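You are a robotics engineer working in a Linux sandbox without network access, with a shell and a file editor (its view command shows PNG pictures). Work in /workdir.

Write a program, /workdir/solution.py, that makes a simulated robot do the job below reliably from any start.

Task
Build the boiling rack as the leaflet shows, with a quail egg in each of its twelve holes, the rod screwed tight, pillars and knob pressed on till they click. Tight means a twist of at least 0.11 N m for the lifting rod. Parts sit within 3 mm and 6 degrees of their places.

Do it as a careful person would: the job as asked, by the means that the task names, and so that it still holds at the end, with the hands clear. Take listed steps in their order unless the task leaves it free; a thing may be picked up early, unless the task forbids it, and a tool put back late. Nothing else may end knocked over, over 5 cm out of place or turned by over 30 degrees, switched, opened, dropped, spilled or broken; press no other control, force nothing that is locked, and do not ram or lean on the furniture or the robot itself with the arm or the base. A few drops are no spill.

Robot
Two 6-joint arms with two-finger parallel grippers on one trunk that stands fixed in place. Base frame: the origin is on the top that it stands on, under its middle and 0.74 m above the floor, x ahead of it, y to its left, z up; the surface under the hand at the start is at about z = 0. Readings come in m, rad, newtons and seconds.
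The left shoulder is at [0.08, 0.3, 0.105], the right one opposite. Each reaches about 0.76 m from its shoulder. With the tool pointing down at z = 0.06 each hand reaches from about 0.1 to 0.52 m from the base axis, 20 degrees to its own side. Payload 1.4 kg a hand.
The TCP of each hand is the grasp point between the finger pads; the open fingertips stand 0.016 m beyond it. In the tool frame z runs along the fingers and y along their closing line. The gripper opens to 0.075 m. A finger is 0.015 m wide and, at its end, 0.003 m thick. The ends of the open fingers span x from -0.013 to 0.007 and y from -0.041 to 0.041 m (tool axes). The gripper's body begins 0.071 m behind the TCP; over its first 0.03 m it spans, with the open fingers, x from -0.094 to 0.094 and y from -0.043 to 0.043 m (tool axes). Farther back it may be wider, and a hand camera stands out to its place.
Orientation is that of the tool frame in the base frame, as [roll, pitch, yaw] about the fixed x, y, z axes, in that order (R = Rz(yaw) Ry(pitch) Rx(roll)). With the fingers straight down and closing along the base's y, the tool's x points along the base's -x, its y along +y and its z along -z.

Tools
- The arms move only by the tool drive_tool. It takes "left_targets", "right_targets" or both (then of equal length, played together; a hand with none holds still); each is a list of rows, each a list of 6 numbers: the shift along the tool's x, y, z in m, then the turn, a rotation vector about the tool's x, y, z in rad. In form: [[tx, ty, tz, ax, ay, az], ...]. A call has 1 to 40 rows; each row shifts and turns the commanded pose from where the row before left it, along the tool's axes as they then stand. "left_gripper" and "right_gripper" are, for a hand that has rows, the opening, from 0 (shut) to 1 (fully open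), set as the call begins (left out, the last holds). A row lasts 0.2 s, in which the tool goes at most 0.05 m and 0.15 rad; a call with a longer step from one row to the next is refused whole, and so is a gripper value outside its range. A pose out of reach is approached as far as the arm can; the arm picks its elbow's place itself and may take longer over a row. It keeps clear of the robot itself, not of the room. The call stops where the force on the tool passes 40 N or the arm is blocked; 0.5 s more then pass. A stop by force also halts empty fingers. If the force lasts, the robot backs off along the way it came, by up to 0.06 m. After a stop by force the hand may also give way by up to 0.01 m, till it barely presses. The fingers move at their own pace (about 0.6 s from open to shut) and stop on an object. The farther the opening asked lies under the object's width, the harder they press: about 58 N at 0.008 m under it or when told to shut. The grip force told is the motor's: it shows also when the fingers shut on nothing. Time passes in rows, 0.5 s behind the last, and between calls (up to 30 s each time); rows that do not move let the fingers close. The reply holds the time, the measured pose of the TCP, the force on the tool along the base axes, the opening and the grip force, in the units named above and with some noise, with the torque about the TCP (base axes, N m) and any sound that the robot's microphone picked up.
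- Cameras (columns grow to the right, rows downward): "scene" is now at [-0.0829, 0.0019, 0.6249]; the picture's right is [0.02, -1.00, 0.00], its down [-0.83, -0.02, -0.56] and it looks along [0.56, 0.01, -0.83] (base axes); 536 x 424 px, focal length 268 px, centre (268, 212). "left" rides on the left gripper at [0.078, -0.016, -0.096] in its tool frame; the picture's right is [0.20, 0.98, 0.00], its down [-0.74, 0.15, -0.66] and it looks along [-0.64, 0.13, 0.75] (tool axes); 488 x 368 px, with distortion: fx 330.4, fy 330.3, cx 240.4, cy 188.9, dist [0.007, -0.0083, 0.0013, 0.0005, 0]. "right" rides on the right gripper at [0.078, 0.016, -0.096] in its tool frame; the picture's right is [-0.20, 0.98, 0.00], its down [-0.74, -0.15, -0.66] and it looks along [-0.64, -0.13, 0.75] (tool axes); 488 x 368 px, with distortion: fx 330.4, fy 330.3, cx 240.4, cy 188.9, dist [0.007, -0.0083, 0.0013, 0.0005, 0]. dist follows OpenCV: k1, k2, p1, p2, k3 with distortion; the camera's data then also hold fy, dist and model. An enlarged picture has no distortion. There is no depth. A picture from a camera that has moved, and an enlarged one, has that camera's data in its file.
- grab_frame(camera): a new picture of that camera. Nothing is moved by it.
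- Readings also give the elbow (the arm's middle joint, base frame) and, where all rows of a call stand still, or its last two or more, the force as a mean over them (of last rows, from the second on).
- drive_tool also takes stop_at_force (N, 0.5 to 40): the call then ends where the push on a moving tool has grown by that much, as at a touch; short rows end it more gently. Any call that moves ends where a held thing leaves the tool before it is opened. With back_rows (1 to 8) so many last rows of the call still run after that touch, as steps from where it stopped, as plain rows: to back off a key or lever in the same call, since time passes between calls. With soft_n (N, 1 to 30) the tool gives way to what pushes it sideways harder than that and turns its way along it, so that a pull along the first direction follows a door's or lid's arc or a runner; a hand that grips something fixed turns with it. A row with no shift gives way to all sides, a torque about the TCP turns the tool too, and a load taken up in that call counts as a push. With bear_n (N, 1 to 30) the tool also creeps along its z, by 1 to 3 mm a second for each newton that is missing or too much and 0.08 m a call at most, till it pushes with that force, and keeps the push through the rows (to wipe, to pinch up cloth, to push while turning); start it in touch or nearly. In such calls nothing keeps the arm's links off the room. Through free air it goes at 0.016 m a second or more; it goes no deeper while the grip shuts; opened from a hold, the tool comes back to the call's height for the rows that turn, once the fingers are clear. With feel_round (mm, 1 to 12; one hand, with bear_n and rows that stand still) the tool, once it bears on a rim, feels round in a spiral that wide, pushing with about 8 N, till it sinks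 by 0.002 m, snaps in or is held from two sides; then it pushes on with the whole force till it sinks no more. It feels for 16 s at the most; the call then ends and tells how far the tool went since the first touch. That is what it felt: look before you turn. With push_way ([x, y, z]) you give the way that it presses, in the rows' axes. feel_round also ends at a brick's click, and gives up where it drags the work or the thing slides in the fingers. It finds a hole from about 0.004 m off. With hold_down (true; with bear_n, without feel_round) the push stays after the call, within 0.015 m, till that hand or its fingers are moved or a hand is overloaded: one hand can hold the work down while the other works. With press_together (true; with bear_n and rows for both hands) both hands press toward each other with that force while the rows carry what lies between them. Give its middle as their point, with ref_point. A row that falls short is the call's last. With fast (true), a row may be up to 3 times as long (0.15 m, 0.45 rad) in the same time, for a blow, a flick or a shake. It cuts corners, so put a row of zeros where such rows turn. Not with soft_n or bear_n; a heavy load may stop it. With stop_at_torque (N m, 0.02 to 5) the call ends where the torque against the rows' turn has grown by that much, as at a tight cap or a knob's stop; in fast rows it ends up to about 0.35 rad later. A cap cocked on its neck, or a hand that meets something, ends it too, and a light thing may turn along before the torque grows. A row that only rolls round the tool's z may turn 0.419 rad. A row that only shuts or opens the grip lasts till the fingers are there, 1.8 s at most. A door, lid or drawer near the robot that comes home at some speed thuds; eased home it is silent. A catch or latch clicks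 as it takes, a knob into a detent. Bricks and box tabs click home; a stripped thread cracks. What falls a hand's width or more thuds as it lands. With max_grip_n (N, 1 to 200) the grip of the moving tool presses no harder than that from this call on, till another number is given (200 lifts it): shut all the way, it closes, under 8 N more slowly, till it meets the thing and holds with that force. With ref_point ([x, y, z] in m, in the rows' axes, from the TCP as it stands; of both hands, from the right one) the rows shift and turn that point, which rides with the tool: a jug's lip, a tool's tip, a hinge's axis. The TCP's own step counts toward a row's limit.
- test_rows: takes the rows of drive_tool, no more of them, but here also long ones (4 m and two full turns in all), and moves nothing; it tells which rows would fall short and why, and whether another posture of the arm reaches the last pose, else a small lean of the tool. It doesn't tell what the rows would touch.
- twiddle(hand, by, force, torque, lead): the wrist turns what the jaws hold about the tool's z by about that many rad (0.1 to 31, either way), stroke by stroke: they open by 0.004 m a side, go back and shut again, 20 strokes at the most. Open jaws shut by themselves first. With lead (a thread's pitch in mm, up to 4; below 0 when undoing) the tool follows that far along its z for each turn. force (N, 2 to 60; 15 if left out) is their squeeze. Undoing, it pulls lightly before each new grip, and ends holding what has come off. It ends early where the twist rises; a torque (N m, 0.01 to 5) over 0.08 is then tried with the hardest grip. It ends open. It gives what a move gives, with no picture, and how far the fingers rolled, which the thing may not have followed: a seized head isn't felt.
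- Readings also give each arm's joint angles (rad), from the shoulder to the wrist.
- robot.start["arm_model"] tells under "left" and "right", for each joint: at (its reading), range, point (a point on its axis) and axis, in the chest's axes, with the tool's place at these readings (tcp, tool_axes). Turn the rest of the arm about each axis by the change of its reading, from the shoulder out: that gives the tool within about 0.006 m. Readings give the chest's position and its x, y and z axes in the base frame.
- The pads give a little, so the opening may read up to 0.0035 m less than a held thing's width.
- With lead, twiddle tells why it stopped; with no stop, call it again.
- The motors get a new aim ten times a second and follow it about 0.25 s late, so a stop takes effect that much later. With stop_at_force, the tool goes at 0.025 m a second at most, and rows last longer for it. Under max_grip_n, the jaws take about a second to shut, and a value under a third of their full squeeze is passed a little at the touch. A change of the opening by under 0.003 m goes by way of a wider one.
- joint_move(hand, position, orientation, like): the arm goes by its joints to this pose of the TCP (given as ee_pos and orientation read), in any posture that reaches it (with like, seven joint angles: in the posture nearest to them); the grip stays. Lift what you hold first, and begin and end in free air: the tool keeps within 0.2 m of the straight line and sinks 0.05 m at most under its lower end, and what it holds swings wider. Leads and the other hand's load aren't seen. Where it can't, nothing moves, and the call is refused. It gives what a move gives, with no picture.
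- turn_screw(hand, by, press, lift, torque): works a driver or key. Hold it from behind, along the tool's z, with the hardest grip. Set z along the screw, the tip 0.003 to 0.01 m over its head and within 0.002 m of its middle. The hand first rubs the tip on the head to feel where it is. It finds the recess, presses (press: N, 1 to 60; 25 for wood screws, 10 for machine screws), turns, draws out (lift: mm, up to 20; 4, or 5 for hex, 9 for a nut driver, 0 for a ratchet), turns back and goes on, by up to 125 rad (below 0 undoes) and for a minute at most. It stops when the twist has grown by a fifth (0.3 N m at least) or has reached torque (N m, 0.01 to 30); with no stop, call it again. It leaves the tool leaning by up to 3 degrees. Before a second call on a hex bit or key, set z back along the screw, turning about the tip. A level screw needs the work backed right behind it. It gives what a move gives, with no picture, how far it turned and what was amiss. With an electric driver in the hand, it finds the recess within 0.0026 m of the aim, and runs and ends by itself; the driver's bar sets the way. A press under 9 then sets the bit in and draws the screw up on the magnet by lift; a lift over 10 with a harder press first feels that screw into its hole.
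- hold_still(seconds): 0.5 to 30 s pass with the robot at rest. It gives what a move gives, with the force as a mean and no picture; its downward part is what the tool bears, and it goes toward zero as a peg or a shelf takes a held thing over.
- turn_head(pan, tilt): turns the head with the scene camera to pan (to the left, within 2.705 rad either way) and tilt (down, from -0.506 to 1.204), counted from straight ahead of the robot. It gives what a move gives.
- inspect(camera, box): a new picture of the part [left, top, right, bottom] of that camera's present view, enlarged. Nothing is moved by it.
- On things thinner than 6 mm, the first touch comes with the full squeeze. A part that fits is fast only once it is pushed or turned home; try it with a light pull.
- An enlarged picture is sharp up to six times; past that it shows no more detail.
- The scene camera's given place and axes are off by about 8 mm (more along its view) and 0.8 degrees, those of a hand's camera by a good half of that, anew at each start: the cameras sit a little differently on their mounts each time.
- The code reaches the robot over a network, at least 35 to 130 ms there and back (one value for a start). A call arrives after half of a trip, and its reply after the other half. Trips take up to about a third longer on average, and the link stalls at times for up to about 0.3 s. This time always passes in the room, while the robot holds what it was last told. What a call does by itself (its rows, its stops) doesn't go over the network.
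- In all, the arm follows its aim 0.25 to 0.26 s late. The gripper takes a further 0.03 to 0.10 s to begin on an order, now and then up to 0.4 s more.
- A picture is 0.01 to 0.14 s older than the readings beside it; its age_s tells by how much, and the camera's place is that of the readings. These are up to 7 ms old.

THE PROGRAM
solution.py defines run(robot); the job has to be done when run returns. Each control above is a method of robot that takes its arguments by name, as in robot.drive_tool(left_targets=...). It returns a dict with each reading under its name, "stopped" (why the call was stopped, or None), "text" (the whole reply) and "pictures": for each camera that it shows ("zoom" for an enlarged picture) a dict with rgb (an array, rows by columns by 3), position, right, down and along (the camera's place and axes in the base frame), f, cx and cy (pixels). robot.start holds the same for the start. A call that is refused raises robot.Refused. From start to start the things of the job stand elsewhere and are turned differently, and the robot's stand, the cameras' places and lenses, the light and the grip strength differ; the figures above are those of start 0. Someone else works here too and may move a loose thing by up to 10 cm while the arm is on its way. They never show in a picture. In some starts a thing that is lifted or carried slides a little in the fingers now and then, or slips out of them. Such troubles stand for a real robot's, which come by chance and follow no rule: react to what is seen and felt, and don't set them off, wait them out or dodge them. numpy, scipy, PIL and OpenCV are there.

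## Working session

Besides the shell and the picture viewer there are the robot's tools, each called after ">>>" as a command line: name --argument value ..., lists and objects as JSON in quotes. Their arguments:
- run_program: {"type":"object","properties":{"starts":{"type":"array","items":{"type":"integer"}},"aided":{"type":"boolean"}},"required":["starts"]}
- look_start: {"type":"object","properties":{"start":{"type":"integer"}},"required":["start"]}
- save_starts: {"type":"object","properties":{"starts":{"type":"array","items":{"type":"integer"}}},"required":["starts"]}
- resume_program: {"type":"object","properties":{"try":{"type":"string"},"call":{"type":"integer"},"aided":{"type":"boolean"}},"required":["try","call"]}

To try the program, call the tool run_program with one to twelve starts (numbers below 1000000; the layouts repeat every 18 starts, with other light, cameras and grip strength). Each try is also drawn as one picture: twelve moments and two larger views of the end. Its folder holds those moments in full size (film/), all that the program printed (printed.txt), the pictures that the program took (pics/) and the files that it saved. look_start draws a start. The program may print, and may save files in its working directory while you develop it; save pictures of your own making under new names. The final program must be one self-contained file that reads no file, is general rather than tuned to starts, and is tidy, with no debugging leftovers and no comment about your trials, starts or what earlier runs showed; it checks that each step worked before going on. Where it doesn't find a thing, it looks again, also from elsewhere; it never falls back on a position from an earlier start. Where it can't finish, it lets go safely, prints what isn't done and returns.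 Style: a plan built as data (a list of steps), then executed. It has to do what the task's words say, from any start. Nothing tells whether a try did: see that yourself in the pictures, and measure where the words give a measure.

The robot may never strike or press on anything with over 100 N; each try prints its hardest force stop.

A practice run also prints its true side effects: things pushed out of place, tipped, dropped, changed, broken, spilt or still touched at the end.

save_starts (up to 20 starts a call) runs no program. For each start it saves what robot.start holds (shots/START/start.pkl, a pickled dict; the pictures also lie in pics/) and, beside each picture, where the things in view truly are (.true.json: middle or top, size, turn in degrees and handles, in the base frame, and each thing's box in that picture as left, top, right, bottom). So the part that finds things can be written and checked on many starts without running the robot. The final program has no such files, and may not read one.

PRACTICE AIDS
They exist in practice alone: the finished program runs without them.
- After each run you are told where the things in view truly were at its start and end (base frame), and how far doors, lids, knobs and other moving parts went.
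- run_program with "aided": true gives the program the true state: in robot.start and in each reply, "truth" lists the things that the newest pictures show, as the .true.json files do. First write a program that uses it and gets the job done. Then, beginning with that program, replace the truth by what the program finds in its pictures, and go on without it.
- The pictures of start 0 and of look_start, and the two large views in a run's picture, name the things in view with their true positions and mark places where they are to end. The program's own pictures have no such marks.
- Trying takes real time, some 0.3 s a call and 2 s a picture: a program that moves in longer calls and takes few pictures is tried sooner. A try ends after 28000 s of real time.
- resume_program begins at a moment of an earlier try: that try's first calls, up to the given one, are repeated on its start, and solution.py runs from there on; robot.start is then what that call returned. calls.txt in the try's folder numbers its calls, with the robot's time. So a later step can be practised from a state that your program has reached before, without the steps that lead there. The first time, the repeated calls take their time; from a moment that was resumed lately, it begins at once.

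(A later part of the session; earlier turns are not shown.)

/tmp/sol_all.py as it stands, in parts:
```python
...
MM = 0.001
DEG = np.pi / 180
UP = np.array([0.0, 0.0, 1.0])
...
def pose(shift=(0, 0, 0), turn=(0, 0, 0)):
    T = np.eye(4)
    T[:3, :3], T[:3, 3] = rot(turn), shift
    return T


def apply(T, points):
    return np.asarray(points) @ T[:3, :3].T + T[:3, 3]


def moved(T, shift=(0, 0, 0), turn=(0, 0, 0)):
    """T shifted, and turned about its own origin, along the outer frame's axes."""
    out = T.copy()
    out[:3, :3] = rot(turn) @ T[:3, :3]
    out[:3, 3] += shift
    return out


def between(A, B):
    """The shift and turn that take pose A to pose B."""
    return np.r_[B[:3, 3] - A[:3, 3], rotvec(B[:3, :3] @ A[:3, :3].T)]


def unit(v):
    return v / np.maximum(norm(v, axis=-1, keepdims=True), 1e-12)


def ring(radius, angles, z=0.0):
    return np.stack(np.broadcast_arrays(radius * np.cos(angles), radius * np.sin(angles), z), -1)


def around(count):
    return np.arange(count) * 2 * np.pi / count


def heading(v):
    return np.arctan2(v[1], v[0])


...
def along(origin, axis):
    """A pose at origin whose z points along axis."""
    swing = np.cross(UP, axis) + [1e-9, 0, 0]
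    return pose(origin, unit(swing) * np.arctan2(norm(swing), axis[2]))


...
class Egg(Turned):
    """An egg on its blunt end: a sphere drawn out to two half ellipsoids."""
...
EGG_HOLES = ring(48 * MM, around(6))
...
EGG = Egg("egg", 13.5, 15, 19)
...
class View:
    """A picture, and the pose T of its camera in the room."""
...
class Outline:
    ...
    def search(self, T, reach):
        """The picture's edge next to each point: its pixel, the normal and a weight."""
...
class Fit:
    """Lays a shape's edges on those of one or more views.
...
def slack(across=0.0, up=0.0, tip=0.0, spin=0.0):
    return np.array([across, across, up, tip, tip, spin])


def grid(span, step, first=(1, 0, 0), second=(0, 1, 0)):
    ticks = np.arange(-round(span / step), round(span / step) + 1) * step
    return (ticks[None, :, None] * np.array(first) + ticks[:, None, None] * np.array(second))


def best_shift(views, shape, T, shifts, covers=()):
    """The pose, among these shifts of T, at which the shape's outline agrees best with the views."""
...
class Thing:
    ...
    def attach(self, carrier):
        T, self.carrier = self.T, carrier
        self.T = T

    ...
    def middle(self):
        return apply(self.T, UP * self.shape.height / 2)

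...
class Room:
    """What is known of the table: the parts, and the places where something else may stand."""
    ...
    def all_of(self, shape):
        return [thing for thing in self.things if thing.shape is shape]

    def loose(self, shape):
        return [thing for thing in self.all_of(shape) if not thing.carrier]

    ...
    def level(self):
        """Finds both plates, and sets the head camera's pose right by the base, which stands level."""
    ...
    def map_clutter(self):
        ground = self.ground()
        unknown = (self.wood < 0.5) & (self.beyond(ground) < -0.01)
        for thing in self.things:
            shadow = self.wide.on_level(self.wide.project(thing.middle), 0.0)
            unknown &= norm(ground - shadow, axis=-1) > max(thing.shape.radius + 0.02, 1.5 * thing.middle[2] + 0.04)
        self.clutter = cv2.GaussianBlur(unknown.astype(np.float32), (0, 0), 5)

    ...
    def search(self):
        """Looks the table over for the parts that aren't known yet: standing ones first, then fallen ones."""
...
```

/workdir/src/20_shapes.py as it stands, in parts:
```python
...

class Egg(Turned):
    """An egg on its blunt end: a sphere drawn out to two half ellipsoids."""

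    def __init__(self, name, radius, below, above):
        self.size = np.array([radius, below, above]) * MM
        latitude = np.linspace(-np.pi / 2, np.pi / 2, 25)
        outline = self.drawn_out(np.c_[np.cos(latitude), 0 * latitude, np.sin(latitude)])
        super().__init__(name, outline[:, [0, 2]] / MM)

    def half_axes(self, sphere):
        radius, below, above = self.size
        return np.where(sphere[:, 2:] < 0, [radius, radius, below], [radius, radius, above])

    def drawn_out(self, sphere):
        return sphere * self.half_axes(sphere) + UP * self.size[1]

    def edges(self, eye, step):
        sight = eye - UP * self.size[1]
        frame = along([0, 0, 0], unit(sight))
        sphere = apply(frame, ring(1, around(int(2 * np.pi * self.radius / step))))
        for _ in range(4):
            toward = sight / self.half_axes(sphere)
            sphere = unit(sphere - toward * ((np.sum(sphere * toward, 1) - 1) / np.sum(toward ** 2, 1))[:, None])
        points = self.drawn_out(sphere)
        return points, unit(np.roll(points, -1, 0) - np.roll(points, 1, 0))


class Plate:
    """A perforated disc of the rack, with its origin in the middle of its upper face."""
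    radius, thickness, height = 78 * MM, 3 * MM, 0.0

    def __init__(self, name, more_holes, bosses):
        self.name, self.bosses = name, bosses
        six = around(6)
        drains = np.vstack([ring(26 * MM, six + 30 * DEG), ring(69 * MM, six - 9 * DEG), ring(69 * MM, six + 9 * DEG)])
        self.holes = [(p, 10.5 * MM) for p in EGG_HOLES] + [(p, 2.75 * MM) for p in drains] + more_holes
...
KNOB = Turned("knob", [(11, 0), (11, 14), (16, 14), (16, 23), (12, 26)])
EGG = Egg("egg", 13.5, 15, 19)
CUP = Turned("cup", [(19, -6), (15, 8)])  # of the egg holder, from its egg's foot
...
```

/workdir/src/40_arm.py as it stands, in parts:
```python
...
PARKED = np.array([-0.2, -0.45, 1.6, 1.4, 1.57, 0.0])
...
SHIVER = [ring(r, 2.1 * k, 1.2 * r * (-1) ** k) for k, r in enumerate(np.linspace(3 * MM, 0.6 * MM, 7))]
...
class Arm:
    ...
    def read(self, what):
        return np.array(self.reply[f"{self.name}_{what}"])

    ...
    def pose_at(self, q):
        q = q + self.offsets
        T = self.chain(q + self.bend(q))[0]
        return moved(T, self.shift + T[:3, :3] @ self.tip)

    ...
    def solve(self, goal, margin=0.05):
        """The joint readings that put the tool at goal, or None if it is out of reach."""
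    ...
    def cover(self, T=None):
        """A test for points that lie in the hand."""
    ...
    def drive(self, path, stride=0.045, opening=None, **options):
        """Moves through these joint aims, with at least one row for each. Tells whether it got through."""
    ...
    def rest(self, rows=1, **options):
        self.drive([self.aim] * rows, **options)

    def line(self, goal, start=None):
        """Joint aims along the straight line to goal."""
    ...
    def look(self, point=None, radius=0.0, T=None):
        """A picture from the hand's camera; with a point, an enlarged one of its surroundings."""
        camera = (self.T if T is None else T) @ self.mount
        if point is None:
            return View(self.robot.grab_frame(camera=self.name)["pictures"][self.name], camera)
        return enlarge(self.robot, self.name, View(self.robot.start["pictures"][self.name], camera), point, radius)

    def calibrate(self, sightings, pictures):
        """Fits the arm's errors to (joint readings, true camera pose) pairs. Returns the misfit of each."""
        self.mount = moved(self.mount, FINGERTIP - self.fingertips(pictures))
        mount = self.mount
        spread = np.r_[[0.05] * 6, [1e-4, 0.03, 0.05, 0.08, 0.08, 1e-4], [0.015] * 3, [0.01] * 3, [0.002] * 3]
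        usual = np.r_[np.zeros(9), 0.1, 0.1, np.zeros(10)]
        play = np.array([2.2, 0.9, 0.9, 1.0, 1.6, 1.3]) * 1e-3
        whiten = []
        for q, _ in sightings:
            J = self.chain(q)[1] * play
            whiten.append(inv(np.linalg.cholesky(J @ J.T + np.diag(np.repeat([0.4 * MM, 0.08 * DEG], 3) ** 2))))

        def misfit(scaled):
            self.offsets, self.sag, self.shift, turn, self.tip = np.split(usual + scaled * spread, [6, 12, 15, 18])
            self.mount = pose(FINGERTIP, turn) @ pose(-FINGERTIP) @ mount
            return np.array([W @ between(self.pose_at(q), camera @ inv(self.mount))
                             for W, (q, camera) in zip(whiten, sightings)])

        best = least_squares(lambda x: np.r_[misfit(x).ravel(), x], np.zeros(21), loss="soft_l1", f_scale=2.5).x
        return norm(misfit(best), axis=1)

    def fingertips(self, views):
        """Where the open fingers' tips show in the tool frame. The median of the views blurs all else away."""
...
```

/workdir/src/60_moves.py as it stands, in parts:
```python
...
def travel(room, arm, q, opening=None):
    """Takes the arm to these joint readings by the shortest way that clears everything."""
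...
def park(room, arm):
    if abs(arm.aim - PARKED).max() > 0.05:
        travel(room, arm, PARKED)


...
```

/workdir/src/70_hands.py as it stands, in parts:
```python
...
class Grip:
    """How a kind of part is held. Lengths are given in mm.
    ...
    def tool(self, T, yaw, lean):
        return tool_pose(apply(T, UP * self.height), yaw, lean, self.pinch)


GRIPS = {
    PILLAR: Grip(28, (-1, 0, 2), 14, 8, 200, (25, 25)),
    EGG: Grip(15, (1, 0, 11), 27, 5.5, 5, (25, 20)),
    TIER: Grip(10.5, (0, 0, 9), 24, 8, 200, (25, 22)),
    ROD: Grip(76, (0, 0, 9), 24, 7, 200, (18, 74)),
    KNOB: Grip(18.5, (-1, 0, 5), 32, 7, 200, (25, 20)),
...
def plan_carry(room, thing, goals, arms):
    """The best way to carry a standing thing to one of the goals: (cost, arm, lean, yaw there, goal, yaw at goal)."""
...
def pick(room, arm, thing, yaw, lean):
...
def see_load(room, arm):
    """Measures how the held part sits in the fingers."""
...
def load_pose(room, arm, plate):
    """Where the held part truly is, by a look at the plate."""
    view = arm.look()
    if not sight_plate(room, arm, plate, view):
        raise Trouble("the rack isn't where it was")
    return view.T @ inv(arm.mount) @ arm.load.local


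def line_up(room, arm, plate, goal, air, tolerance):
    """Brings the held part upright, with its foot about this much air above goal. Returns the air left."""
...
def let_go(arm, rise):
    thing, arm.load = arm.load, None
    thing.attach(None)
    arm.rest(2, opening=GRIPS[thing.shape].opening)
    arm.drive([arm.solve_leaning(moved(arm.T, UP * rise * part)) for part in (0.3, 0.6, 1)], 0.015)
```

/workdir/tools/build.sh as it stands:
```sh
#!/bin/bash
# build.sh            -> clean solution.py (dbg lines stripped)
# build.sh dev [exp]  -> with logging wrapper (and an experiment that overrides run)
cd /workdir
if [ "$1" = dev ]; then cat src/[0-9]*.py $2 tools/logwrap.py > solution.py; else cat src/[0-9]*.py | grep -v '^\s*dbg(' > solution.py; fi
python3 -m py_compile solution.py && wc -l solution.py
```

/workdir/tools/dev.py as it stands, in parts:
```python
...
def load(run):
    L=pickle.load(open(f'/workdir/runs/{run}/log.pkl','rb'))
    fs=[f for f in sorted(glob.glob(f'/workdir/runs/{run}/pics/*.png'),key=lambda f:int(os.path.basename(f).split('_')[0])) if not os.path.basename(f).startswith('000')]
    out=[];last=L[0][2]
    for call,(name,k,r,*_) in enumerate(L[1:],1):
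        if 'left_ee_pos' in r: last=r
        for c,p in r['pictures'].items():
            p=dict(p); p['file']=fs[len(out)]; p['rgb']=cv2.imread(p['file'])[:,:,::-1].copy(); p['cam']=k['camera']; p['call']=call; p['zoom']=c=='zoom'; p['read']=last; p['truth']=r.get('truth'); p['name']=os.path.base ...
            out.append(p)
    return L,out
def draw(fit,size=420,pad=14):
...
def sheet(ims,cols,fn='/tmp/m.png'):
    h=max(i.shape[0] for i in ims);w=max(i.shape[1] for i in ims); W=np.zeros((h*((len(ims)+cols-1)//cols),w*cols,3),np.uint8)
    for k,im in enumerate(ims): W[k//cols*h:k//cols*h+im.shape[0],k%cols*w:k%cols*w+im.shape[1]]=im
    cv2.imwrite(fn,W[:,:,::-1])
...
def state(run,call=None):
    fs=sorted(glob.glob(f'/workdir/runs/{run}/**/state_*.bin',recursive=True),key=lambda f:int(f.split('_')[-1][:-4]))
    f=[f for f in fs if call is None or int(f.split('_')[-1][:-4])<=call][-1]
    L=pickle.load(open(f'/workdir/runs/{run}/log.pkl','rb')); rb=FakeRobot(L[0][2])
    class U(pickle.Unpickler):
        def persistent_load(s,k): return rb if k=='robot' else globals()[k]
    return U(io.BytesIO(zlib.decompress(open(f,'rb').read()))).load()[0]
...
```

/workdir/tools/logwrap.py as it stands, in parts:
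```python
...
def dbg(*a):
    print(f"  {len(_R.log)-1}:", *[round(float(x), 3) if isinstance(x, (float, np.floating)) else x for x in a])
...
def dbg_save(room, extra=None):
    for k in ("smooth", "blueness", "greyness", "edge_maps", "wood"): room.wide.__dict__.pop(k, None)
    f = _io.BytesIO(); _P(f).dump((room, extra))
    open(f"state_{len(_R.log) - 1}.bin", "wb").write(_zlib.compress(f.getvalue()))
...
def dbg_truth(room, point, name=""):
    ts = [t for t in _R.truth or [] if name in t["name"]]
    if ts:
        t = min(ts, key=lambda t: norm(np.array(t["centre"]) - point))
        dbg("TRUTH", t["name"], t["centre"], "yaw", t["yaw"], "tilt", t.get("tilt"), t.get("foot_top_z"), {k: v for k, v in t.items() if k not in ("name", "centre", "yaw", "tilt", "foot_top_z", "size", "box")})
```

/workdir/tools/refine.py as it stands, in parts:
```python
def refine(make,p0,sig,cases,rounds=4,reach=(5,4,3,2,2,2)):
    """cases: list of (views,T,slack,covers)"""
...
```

View /tmp/m.png

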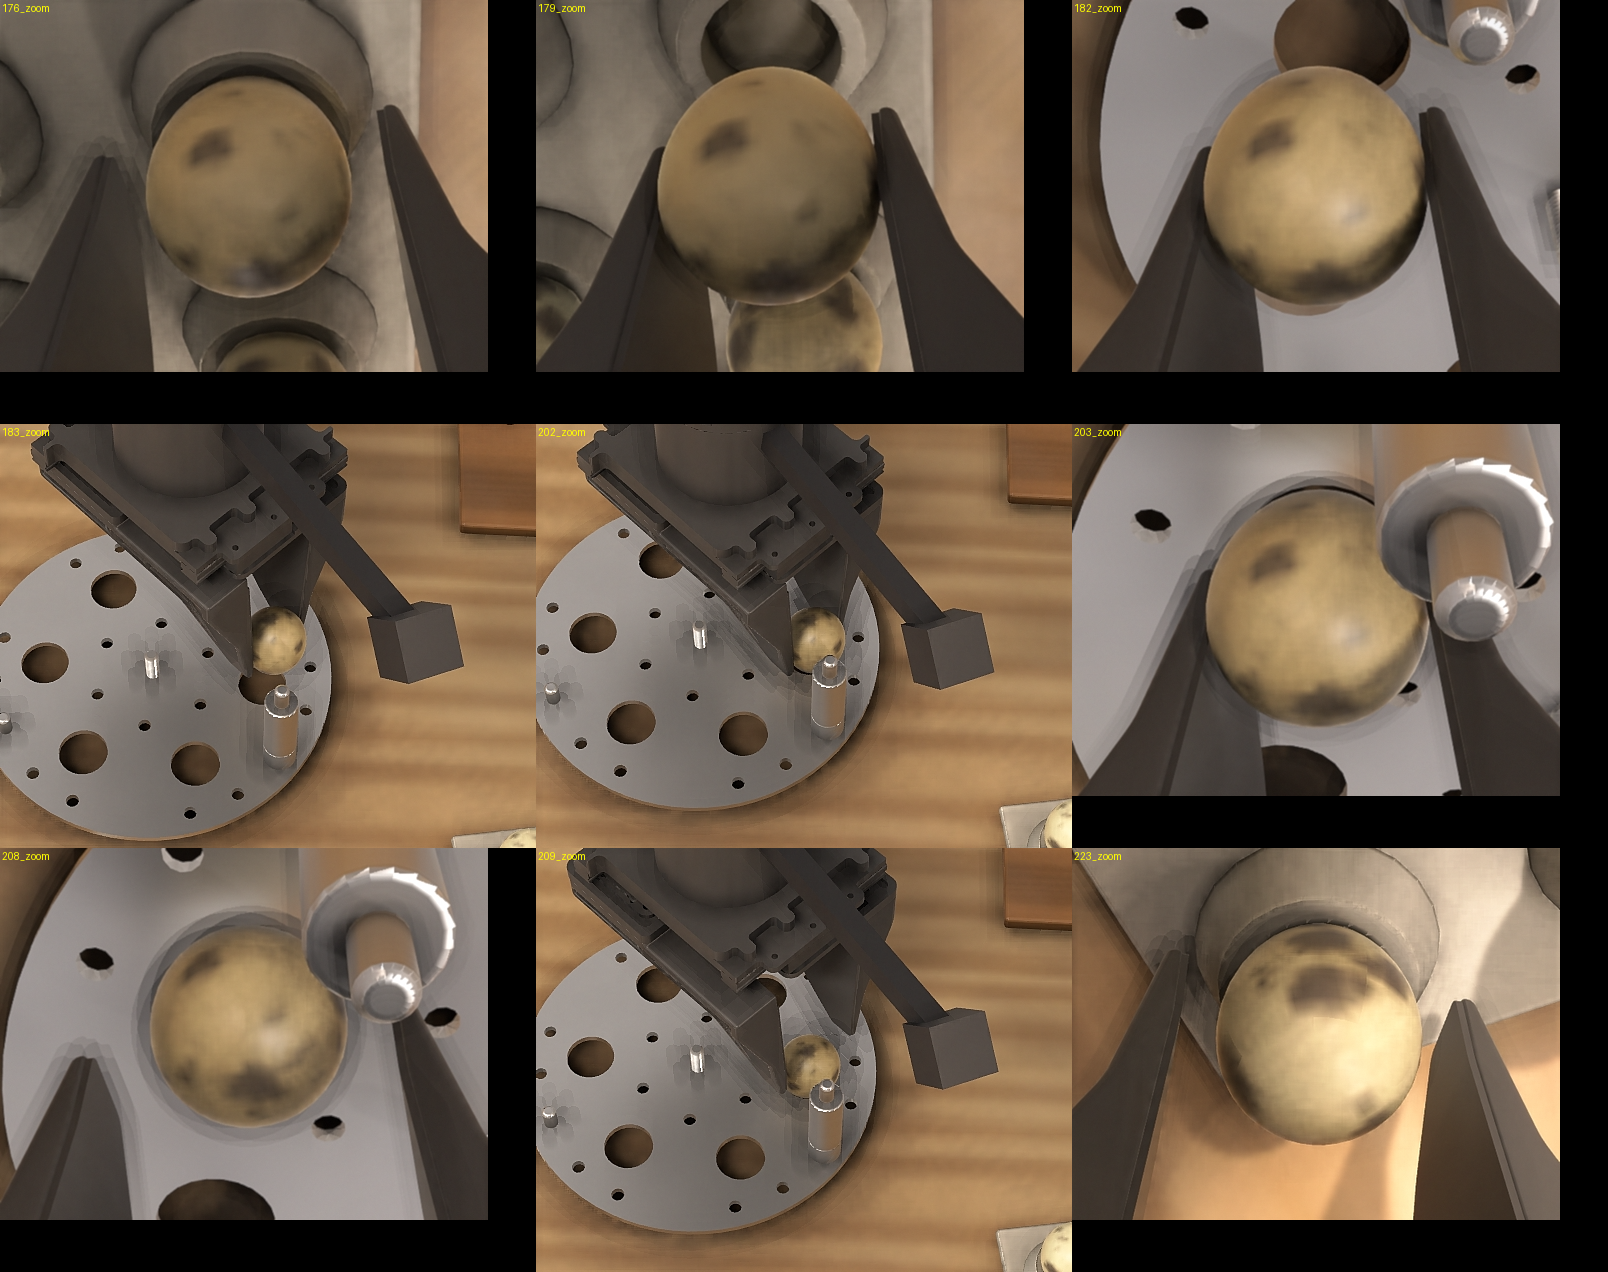

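```bash
cd /workdir && cat > /tmp/a.py <<'E'
exec(open('/workdir/tools/dev.py').read()); exec(open('/workdir/tools/refine.py').read())
L,P=load('011_start0'); room=state('011_start0'); P={p['call']:p for p in P}
arm=room.arms[1]
def hv(c,arm):
    arm.reply=P[c]['read']; return View(P[c],arm.T@arm.mount)
cases=[]
for c in (13,15):
    v=hv(c,arm); T=pose(apply(arm.T,[0.001,-0.001,0.0115])-UP*0.016)
    cases.append(([v],T,slack(3*MM,3*MM,0.01),[arm.cover()]))
v=View(P[16],room.wide.T); T=best_shift([v],EGG,T,grid(0.01,0.0005),[arm.cover()])
cases.append(([v],T,slack(3*MM,1*MM,0.01),[arm.cover()]))
egg=[t for t in room.all_of(EGG) if t.carrier][0]
for c,a in ((10,room.arms[1]),(8,room.arms[1]),(53,room.arms[0]),(47,room.arms[0])):
    v=hv(c,a); T=pose(apply(a.T,[0.001,-0.0,0.0115])-UP*0.016)
    cases.append(([v],T,slack(3*MM,3*MM,0.01),[a.cover()]))
ims=[]
for E in (EGG,Egg('e',13.5,17,17),Egg('e',13.5,19,15)):
  for views,T,sl,cov in cases:
    f=Fit(views,E,T,sl,cov); f=Fit(views,E,f.T,sl,cov,0.8*MM); print(E.size,round(f.share,2),(f.T[:3,3]-T[:3,3])/MM); ims+=draw(f,260)
sheet(ims,7)
E
python3 /tmp/a.py; cat shots/0/pics/*scene*.true.json 2>/dev/null | head -c 900
```

```text
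[0.013 0.015 0.019] 0.34 [-0.049  0.545 -1.107]
[0.013 0.015 0.019] 0.53 [ 1.115 -0.876 -0.069]
[0.013 0.015 0.019] 0.36 [ 0.401 -0.65   0.033]
[0.013 0.015 0.019] 0.56 [ 0.291 -0.999  1.579]
[0.013 0.015 0.019] 0.54 [-0.8    0.379  1.44 ]
[0.013 0.015 0.019] 0.56 [0.912 1.362 0.836]
[0.013 0.015 0.019] 0.52 [-0.695 -2.484  3.401]
[0.013 0.017 0.017] 0.32 [-0.727  0.513 -0.134]
[0.013 0.017 0.017] 0.64 [ 0.85  -1.153 -0.254]
[0.013 0.017 0.017] 0.38 [-0.282 -0.804 -0.042]
[0.013 0.017 0.017] 0.61 [ 0.348 -1.304  1.207]
[0.013 0.017 0.017] 0.65 [-0.755  0.079  1.03 ]
[0.013 0.017 0.017] 0.65 [0.692 0.441 1.532]
[0.013 0.017 0.017] 0.63 [0.849 1.442 0.83 ]
[0.013 0.019 0.015] 0.33 [-0.586  0.275 -0.559]
[0.013 0.019 0.015] 0.82 [ 0.573 -1.254 -0.435]
[0.013 0.019 0.015] 0.27 [ 0.041 -0.274 -0.001]
[0.013 0.019 0.015] 0.83 [ 0.289 -1.347  0.602]
[0.013 0.019 0.015] 0.88 [-0.78  -0.033  0.492]
[0.013 0.019 0.015] 0.85 [0.572 0.32  0.914]
[0.013 0.019 0.015] 0.81 [0.752 1.394 0.111]
{"time_s": 0.0, "things": [{"name": "egg rack base", "centre": [0.277, 0.055, 0.016], "size": [0.156, 0.154, 0.031], "yaw": -95.0, "tilt": 0, "foot_top_z": [0.0, 0.031], "box": [224, 206, 284, 259]}, {"name": "upper egg tier", "centre": [0.396, 0.265, 0.01], "size": [0.156, 0.154, 0.02], "yaw": 102.0, "tilt": 0, "foot_top_z": [0.0, 0.02], "box": [158, 176, 212, 219]}, {"name": "fresh quail egg", "centre": [0.164, 0.29, 0.023], "size": [0.034, 0.027, 0.027], "yaw": 133.0, "tilt": 90, "foot_top_z": [0.006, 0.04], "box": [146, 262, 158, 274]}, {"name": "fresh quail egg", "centre": [0.213, 0.296, 0.023], "size": [0.034, 0.027, 0.027], "yaw": 145.0, "tilt": 90, "foot_top_z": [0.006, 0.04], "box": [149, 243, 161, 255]}, {"name": "fresh quail egg", "centre": [0.169, 0.24, 0.023], "size": [0.034, 0.027, 0.027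], "yaw": 56.0, "tilt": 90, "foot_top_z": [0.006, 0.04], "box": [167, 260, 179, 272]}, {
```

View /tmp/m.png

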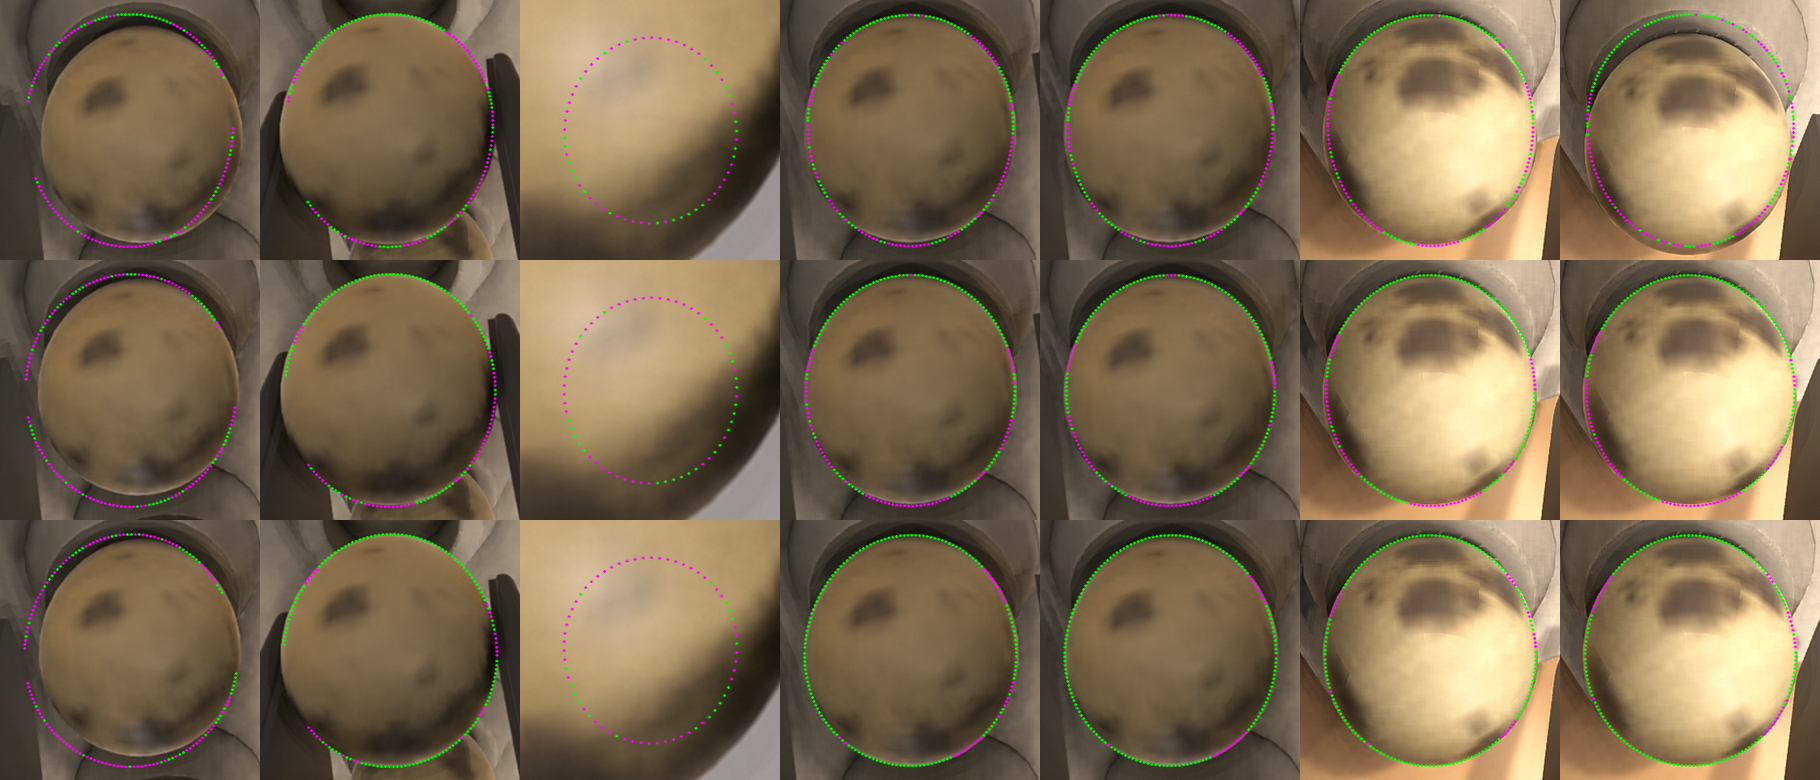

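```bash
cd /workdir && python3 - <<'E'
import re
s=open('src/20_shapes.py').read()
a=s.index('class Egg(Turned):'); b=s.index('class Plate:')
s=s[:a]+'''class Egg(Turned):
    """An egg on its pointed end: an ellipsoid that tapers toward the foot."""

    def __init__(self, name, radius, height, taper):
        up = np.sin(np.linspace(-np.pi / 2, np.pi / 2, 121))
        super().__init__(name, np.c_[radius * np.sqrt(1 - up ** 2) * (1 + taper * up), height / 2 * (1 + up)])
        self.facing = np.arctan2(-np.gradient(self.r), np.gradient(self.z))

    def edges(self, eye, step):
        sight = eye - UP * self.height / 2
        outward = apply(along([0, 0, 0], unit(sight)), ring(1, around(int(2 * np.pi * self.radius / step))))
        normals = unit(outward + sight * self.radius / (sight @ sight))
        r, z = (np.interp(np.arcsin(normals[:, 2]), self.facing, values) for values in (self.r, self.z))
        return ring(r, heading(normals.T), z), np.cross(unit(sight), outward)


'''+s[b:]
s=s.replace('Egg("egg", 13.5, 15, 19)','Egg("egg", 13.4, 34, 0.12)')
open('src/20_shapes.py','w').write(s)
s=open('tools/dev.py').read()
s=s.replace("    out=[];last=L[0][2]\n","    out=[];last=L[0][2]\n    n=sum(len(l[2]['pictures']) for l in L[1:]); fs=fs[len(fs)-n:]\n")
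open('tools/dev.py','w').write(s)
E
cat > /tmp/a.py <<'E'
exec(open('/workdir/tools/dev.py').read()); exec(open('/workdir/tools/refine.py').read())
L,P=load('011_start0'); room=state('011_start0'); P={p['call']:p for p in P}
arm=room.arms[1]
def hv(c,arm):
    arm.reply=P[c]['read']; return View(P[c],arm.T@arm.mount)
cases=[]
for c in (13,15):
    v=hv(c,arm); T=pose(apply(arm.T,[0.001,-0.001,0.0115])-UP*0.017)
    cases.append(([v],T,slack(3*MM,3*MM,0.01),[arm.cover()]))
v=View(P[16],room.wide.T); T=best_shift([v],EGG,T,grid(0.01,0.0005),[arm.cover()])
cases.append(([v],T,slack(3*MM,1*MM,0.01),[arm.cover()]))
for c,a in ((10,room.arms[1]),(8,room.arms[1]),(53,room.arms[0]),(47,room.arms[0])):
    v=hv(c,a); T=pose(apply(a.T,[0.001,-0.0,0.0115])-UP*0.017)
    cases.append(([v],T,slack(3*MM,3*MM,0.01),[a.cover()]))
ims=[]
E,Ts=refine(lambda p:Egg('e',*p),[13.4,34,.12],np.array([.3,.5,.05]),cases)
for (views,T0,sl,cov),T in zip(cases,Ts):
    f=Fit(views,E,T,sl,cov,0.8*MM); print(E.radius,round(f.share,2),between(T0,f.T)/MM); ims+=draw(f,400)
sheet(ims,4)
E
python3 /tmp/a.py
```

```text
[13.408 33.457  0.105] med 0.242
[13.425 33.477  0.112] med 0.232
[13.479 33.699  0.123] med 0.183
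[13.533 33.889  0.131] med 0.155
0.01364650945098171 0.92 [-0.402 -1.147  1.1   -1.759 33.396 -0.159]
0.01364650945098171 0.89 [-0.939  0.062  1.1   46.263  1.17  -0.251]
0.01364650945098171 0.85 [ 5.572 -0.171 -9.273  6.679 -0.121  0.01 ]
0.01364650945098171 0.94 [ 0.074 -1.043  1.935 10.221 -3.899  0.03 ]
0.01364650945098171 0.92 [-1.133 -1.554  1.604  7.91  -4.9    0.01 ]
0.01364650945098171 0.91 [-0.193 -0.369  1.744 -1.259 -5.035  0.048]
0.01364650945098171 0.91 [  0.744  -0.388   1.446  -0.236 -10.538   0.085]
```

View /tmp/m.png

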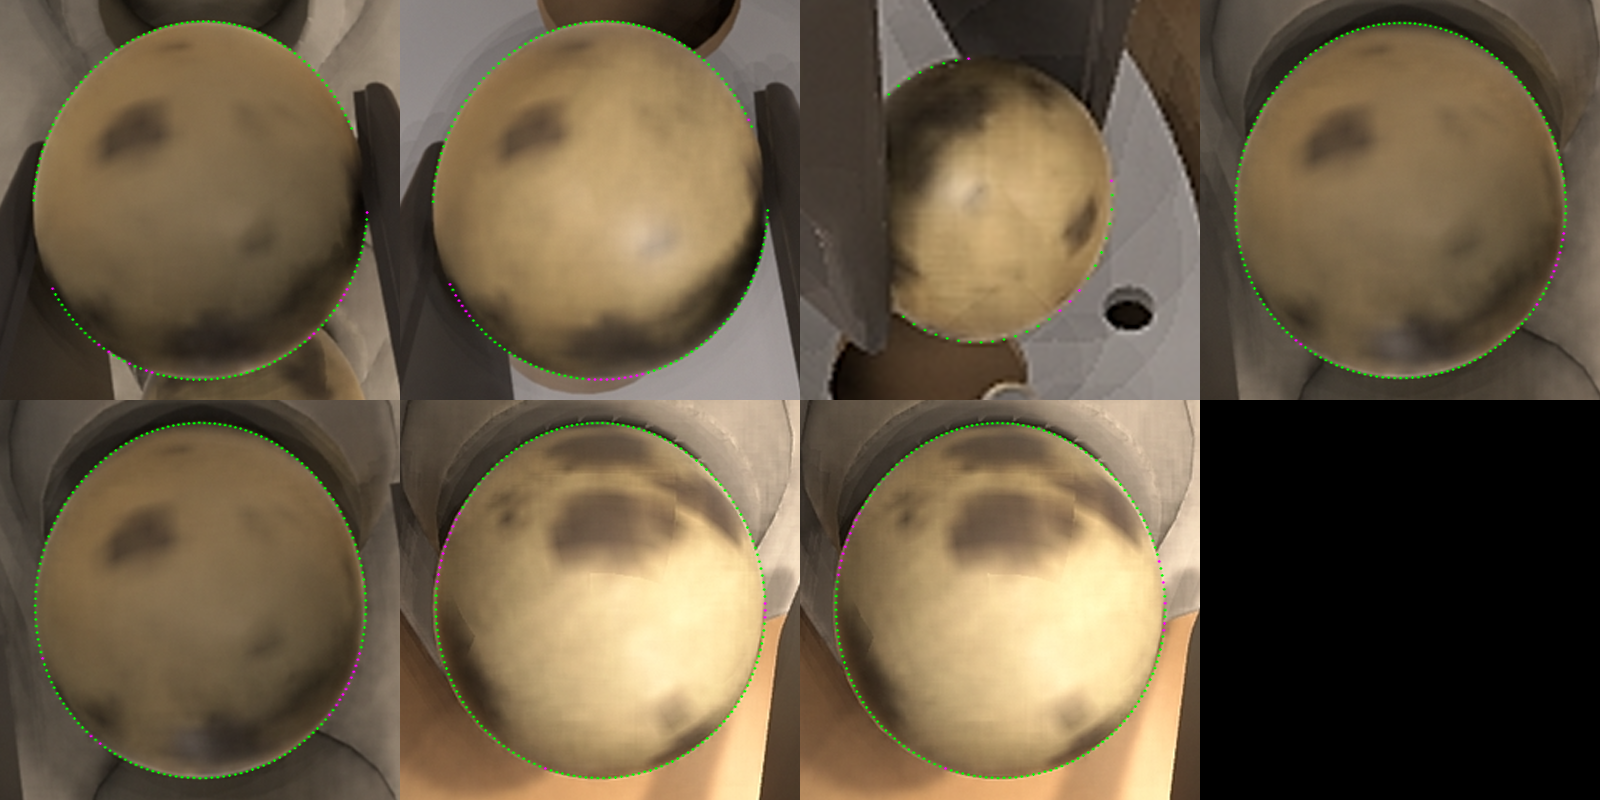

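```bash
cd /workdir && cat >> /tmp/a.py <<'E'
def mk(p):
    e=Egg('e',13.5,p[0],p[1]); return Egg('e',13.5*13.5/(e.radius/MM),p[0],p[1])
cases=[(v,T,slack(3*MM,3*MM,0.003),c) for (v,_,_,c),T in zip(cases,[pose(T[:3,3]) for T in Ts])]
E,Ts=refine(mk,[34,.13],np.array([.3,.05]),cases[3:],6,(3,2,2,2,2,2))
print(np.interp(10.5*MM,E.r[:60],E.z[:60]), E.z[E.r.argmax()], E.r[60])
E
python3 /tmp/a.py | tail -7
```

```text
[33.521  0.117] med 0.198
[33.708  0.131] med 0.16
[33.782  0.133] med 0.152
[33.826  0.134] med 0.152
[33.859  0.134] med 0.155
[33.878  0.135] med 0.153
0.007893628580670133 0.019149736376538842 0.013381502790059271
```

```bash
cd /workdir && sed -i 's/Egg("egg", 13.4, 34, 0.12)/Egg("egg", 13.38, 34, 0.135)/' src/20_shapes.py && grep -h "load\|gripped\|plan" runs/010_start0/printed.txt runs/008_start0/printed.txt runs/007_start0/printed.txt | cut -c1-200; grep -h "calibrated" -A1 runs/009*/printed.txt | cut -c1-330 | grep calibrated
```

```text
  0: plan pillar [ 0.26 -0.24  0.03] 1.096 right [ 0. 15. 60.] 1
  7: gripped 12.9 57.8
  9: load pillar share 0.686 155 moved [-0.41 -0.89  1.82 -0.29  1.68  0.04] pinch [-3.2  -0.82  3.19]
  11: load pillar share 0.697 159 moved [ 0.09  0.02 -0.16 -0.04 -0.16  0.01] pinch [-3.03 -0.82  3.03]
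  36: load pillar share 0.655 152 moved [ 0.26  0.17 -0.12 -0.34  0.57  0.02] pinch [-3.05 -0.81  2.92]
  41: plan pillar [ 0.44 -0.11  0.03] 2.401 right [ 6. 90. 45.] 1
  58: gripped 12.5 58.1
  60: load pillar share 0.524 119 moved [-1.16 -1.49  0.89  1.03  1.62 -0.11] pinch [-2.38 -0.56  5.58]
  62: load pillar share 0.714 162 moved [ 0.72  0.43 -1.45 -1.3  -0.83  0.27] pinch [-1.26 -0.78  4.08]
  94: load pillar share 0.693 160 moved [ 1.11 -0.08 -0.2   0.12  3.06 -0.07] pinch [-1.63 -0.79  4.1 ]
  99: plan pillar [0.47 0.02 0.03] 4.422 left [ 18. 270. 315.] 0
  109: gripped 12.5 57.6
  111: load pillar share 0.822 208 moved [-0.45  0.44 -0.3  -0.38  0.64  0.14] pinch [-1.29  0.59  4.81]
  113: load pillar share 0.808 202 moved [ 0.04  0.02  0.05  0.03  0.24 -0.01] pinch [-1.36  0.63  4.9 ]
    T = load_pose(room, arm, plate)
  File "solution.py", line 1142, in load_pose
  0: plan pillar [ 0.26 -0.24  0.03] 1.096 right [ 0. 15. 60.] 1
  5: gripped 12.8 58.6
  7: load pillar share 0.716 151 moved [-1.07 -0.67  2.07 -0.38  1.61  0.03] pinch [-4.77 -0.81  3.02]
  9: load pillar share 0.735 161 moved [ 0.08  0.08 -0.27 -0.1  -0.2   0.01] pinch [-4.6  -0.78  2.75]
    raise Trouble(f"the {arm.load.shape.name} can't be lined up")
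  81: calibrated left misfit [3.85 3.25 3.18 2.98 3.88 2.09 2.73 2.67 4.52 1.23] off [ 0.86 -1.12 -0.96 -1.06  2.27  1.71] sag [ 0.    0.05  0.06  0.05  0.03 -0.  ] shift [-11.48 -19.81  -0.95] mount [ 74.7  -16.21 -95.46]
  112: calibrated right misfit [5.02 2.26 4.2  1.63 3.16 2.59 2.95 2.74 2.07 3.35] off [-0.49 -0.89  0.76  0.29 -0.56  1.55] sag [ 0.    0.04 -0.04  0.09  0.04  0.  ] shift [ -8.81 -20.34  -2.62] mount [ 69.73   9.91 -84.12]
  72: calibrated left misfit [5.43 2.77 3.27 3.49 5.93 2.48 3.78 2.48 4.76 1.89] off [ 0.58 -0.89 -0.71  0.8   1.65 -0.3 ] sag [-0.    0.05  0.05  0.07  0.01 -0.  ] shift [ 3.8   5.03 -0.15] mount [ 74.17 -15.6  -93.04]
  103: calibrated right misfit [3.35 1.78 2.44 1.79 1.66 2.2  1.78 1.2  0.94 2.65] off [-0.65 -0.59 -0.08 -0.21 -0.95 -1.35] sag [0.   0.03 0.02 0.06 0.05 0.  ] shift [-2.68  7.74  0.01] mount [ 80.28  16.68 -98.88]
  74: calibrated left misfit [3.05 3.2  1.65 1.54 2.52 3.13 2.73 2.28 1.98 3.51] off [ 0.59 -0.15 -0.11 -0.32  0.36 -4.29] sag [-0.    0.02  0.01  0.05  0.03 -0.  ] shift [  8.39 -12.48   0.48] mount [ 74.06 -13.94 -93.19]
  105: calibrated right misfit [2.72 2.92 4.34 3.24 2.33 4.39 0.82 2.26 1.76 3.  ] off [ 0.   -1.53 -0.76 -0.51  1.85  6.56] sag [-0.    0.07  0.06  0.08  0.02  0.  ] shift [  2.86 -12.18  -0.88] mount [ 79.31  16.71 -98.17]
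  73: calibrated left misfit [2.68 2.16 2.18 3.38 1.69 3.28 2.49 2.76 1.08] off [-0.89  0.11  0.9   2.98 -2.93  0.81] sag [-0.   -0.01 -0.01  0.13  0.11 -0.  ] shift [ 7.43  4.4  -0.66] mount [ 70.99 -17.32 -90.31]
  104: calibrated right misfit [3.16 1.92 2.09 2.76 2.41 0.64 1.62 2.78 1.87 3.19] off [-0.58 -0.45  0.65 -3.35  0.14 -4.29] sag [ 0.    0.02 -0.    0.07  0.03 -0.  ] shift [-22.85   4.73   2.41] mount [ 82.02  14.38 -93.36]
  77: calibrated left misfit [4.65 1.46 1.71 1.94 3.55 3.41 2.61 3.22 1.59 3.51] off [ 0.37 -0.7  -0.86  0.44  0.22  1.71] sag [-0.    0.04  0.02  0.06  0.08 -0.  ] shift [ 0.49  4.91 -2.52] mount [ 79.47 -17.64 -91.61]
  108: calibrated right misfit [ 5.28  4.6   5.85  4.35  3.26 29.    3.9   2.48  8.06] off [-1.19  1.08  1.   -4.48 -1.46  5.08] sag [ 0.   -0.02 -0.07 -0.08  0.02  0.  ] shift [-25.21  -2.26   2.12] mount [ 78.84  13.29 -96.7 ]
  84: calibrated left misfit [4.61 2.05 4.49 2.2  3.57 4.78 3.22 7.74 0.61 3.88] off [-0.09 -1.16 -2.07 -1.88  0.54  0.07] sag [-0.    0.06  0.1   0.07 -0.   -0.  ] shift [-0.52  6.36 -0.38] mount [ 73.71 -17.65 -91.55]
  115: calibrated right misfit [2.5  3.75 1.49 3.17 1.91 3.73 2.35 1.75 2.41 1.87] off [-0.53 -0.72 -1.38  1.29 -1.96  2.49] sag [-0.    0.03  0.06  0.05 -0.01  0.  ] shift [13.57  3.33 -3.95] mount [ 79.93  19.68 -95.55]
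```

```bash
cd /workdir && python3 - <<'E'
s=open('src/70_hands.py').read()
s=s.replace("EGG: Grip(15, (1, 0, 11), 27, 5.5, 5, (25, 20))","EGG: Grip(19, (0, 0, 9.5), 27, 5, 5, (25, 22))")
open('src/70_hands.py','w').write(s)
s=open('src/40_arm.py').read()
s=s.replace("FINGERTIP - self.fingertips(pictures))","FINGERTIP - [0, 0.75 * MM * self.side, 0] - self.fingertips(pictures))")
open('src/40_arm.py','w').write(s)
s=open('tools/logwrap.py').read()
a=s.index('        dbg("TRUTH"')
s=s[:a]+'''        extra = ""
        if "fresh" in t["name"]:
            a = abs(t["tilt"] - 90) * DEG; b = np.arange(0, 40) * DEG; lean = np.hypot(a, b)
            extra = "LEAN %.0f" % (lean[np.argmin(abs(34 * np.cos(lean) + 27 * (np.sin(a) + np.sin(b)) - np.diff(t["foot_top_z"])[0] / MM))] / DEG)
        dbg("TRUTH", t["name"], t["centre"], "yaw", t["yaw"], "tilt", t.get("tilt"), t.get("foot_top_z"), extra)
def dbg_force(arm, tag):
    dbg(tag, "F", arm.read("ft_force"), "M", arm.read("torque"), "pos", arm.T[:3, 3] / MM, "lag", between(arm.T, arm.pose_at(arm.aim)) * [1e3, 1e3, 1e3, 57.3, 57.3, 57.3], "w", arm.width / MM)
'''
open('tools/logwrap.py','w').write(s)
E
cat > exp/e8.py <<'E'
def run(robot):
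    room = Room(robot)
    for arm in room.arms:
        arm.drive([arm.aim + [0, -0.15, -0.05, 0, 0, 0], PARKED])
    room.level()
    room.search()
    room.map_clutter()
    for arm in room.arms:
        calibrate(room, arm)
    dbg_save(room)
    for k in range(6):
        thing = sorted(room.loose(EGG), key=lambda t: t.middle[1])[-(k // 3)]
        free = [p for p in EGG_HOLES if not [t for t in room.all_of(EGG) if t.carrier and norm(t.local[:3, 3] - p) < 0.02]]
        goals = [room.base.T @ pose(p - UP * 7.9 * MM) for p in free]
        _, arm, lean, yaw, i, yaw2 = plan_carry(room, thing, goals, room.arms)
        for other in room.arms:
            if other is not arm: park(room, other)
        pick(room, arm, thing, yaw, lean)
        dbg_truth(room, thing.middle, "fresh")
        grip = GRIPS[EGG]
        travel(room, arm, arm.solve(moved(grip.tool(goals[i], yaw2, lean), UP * grip.rise[1])))
        see_load(room, arm)
        air = line_up(room, arm, room.base, goals[i][:3, 3], 1.5 * MM, [0.35, 0.6, 1.0][k % 3] * MM)
        dbg("VARIANT", k % 3)
        if k % 3:
            goal = moved(arm.T, -UP * (air + 4.5 * MM))
            detours = [] if k % 3 == 1 else [0.7 * d for d in SHIVER]
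            arm.drive([arm.line(moved(goal, d), goal)[-1] for d in [UP * 3 * MM, *detours, np.zeros(3)]])
            dbg_force(arm, "pressed")
        room.look(thing.middle, 0.04); see_load(room, arm); dbg_truth(room, thing.middle, "fresh")
        dbg("SEAT", (load_pose(room, arm, room.base)[:3, 3] - goals[i][:3, 3]) / MM)
        let_go(arm, 0.025)
        thing.T = goals[i]; thing.attach(room.base)
        arm.look(); arm.look(thing.middle, 0.025); room.look(thing.middle, 0.04); dbg_truth(room, thing.middle, "fresh"); dbg_truth(room, thing.middle, "base")
        dbg_save(room)
    thing = sorted(room.loose(EGG), key=lambda t: t.middle[1])[-1]
    _, arm, lean, yaw, i, yaw2 = plan_carry(room, thing, [thing.T], [arm])
    pick(room, arm, thing, yaw, lean)
    for f in (8, 11, 14, 18, 22, 26, 30, 40, 58):
        arm.rest(3, opening=0, max_grip_n=f); dbg("SQUEEZE", f, arm.width / MM, arm.read("finger_force"), arm.sounds)
        if arm.sounds: break
E
tools/build.sh dev exp/e8.py
```

```text
1270 solution.py
```

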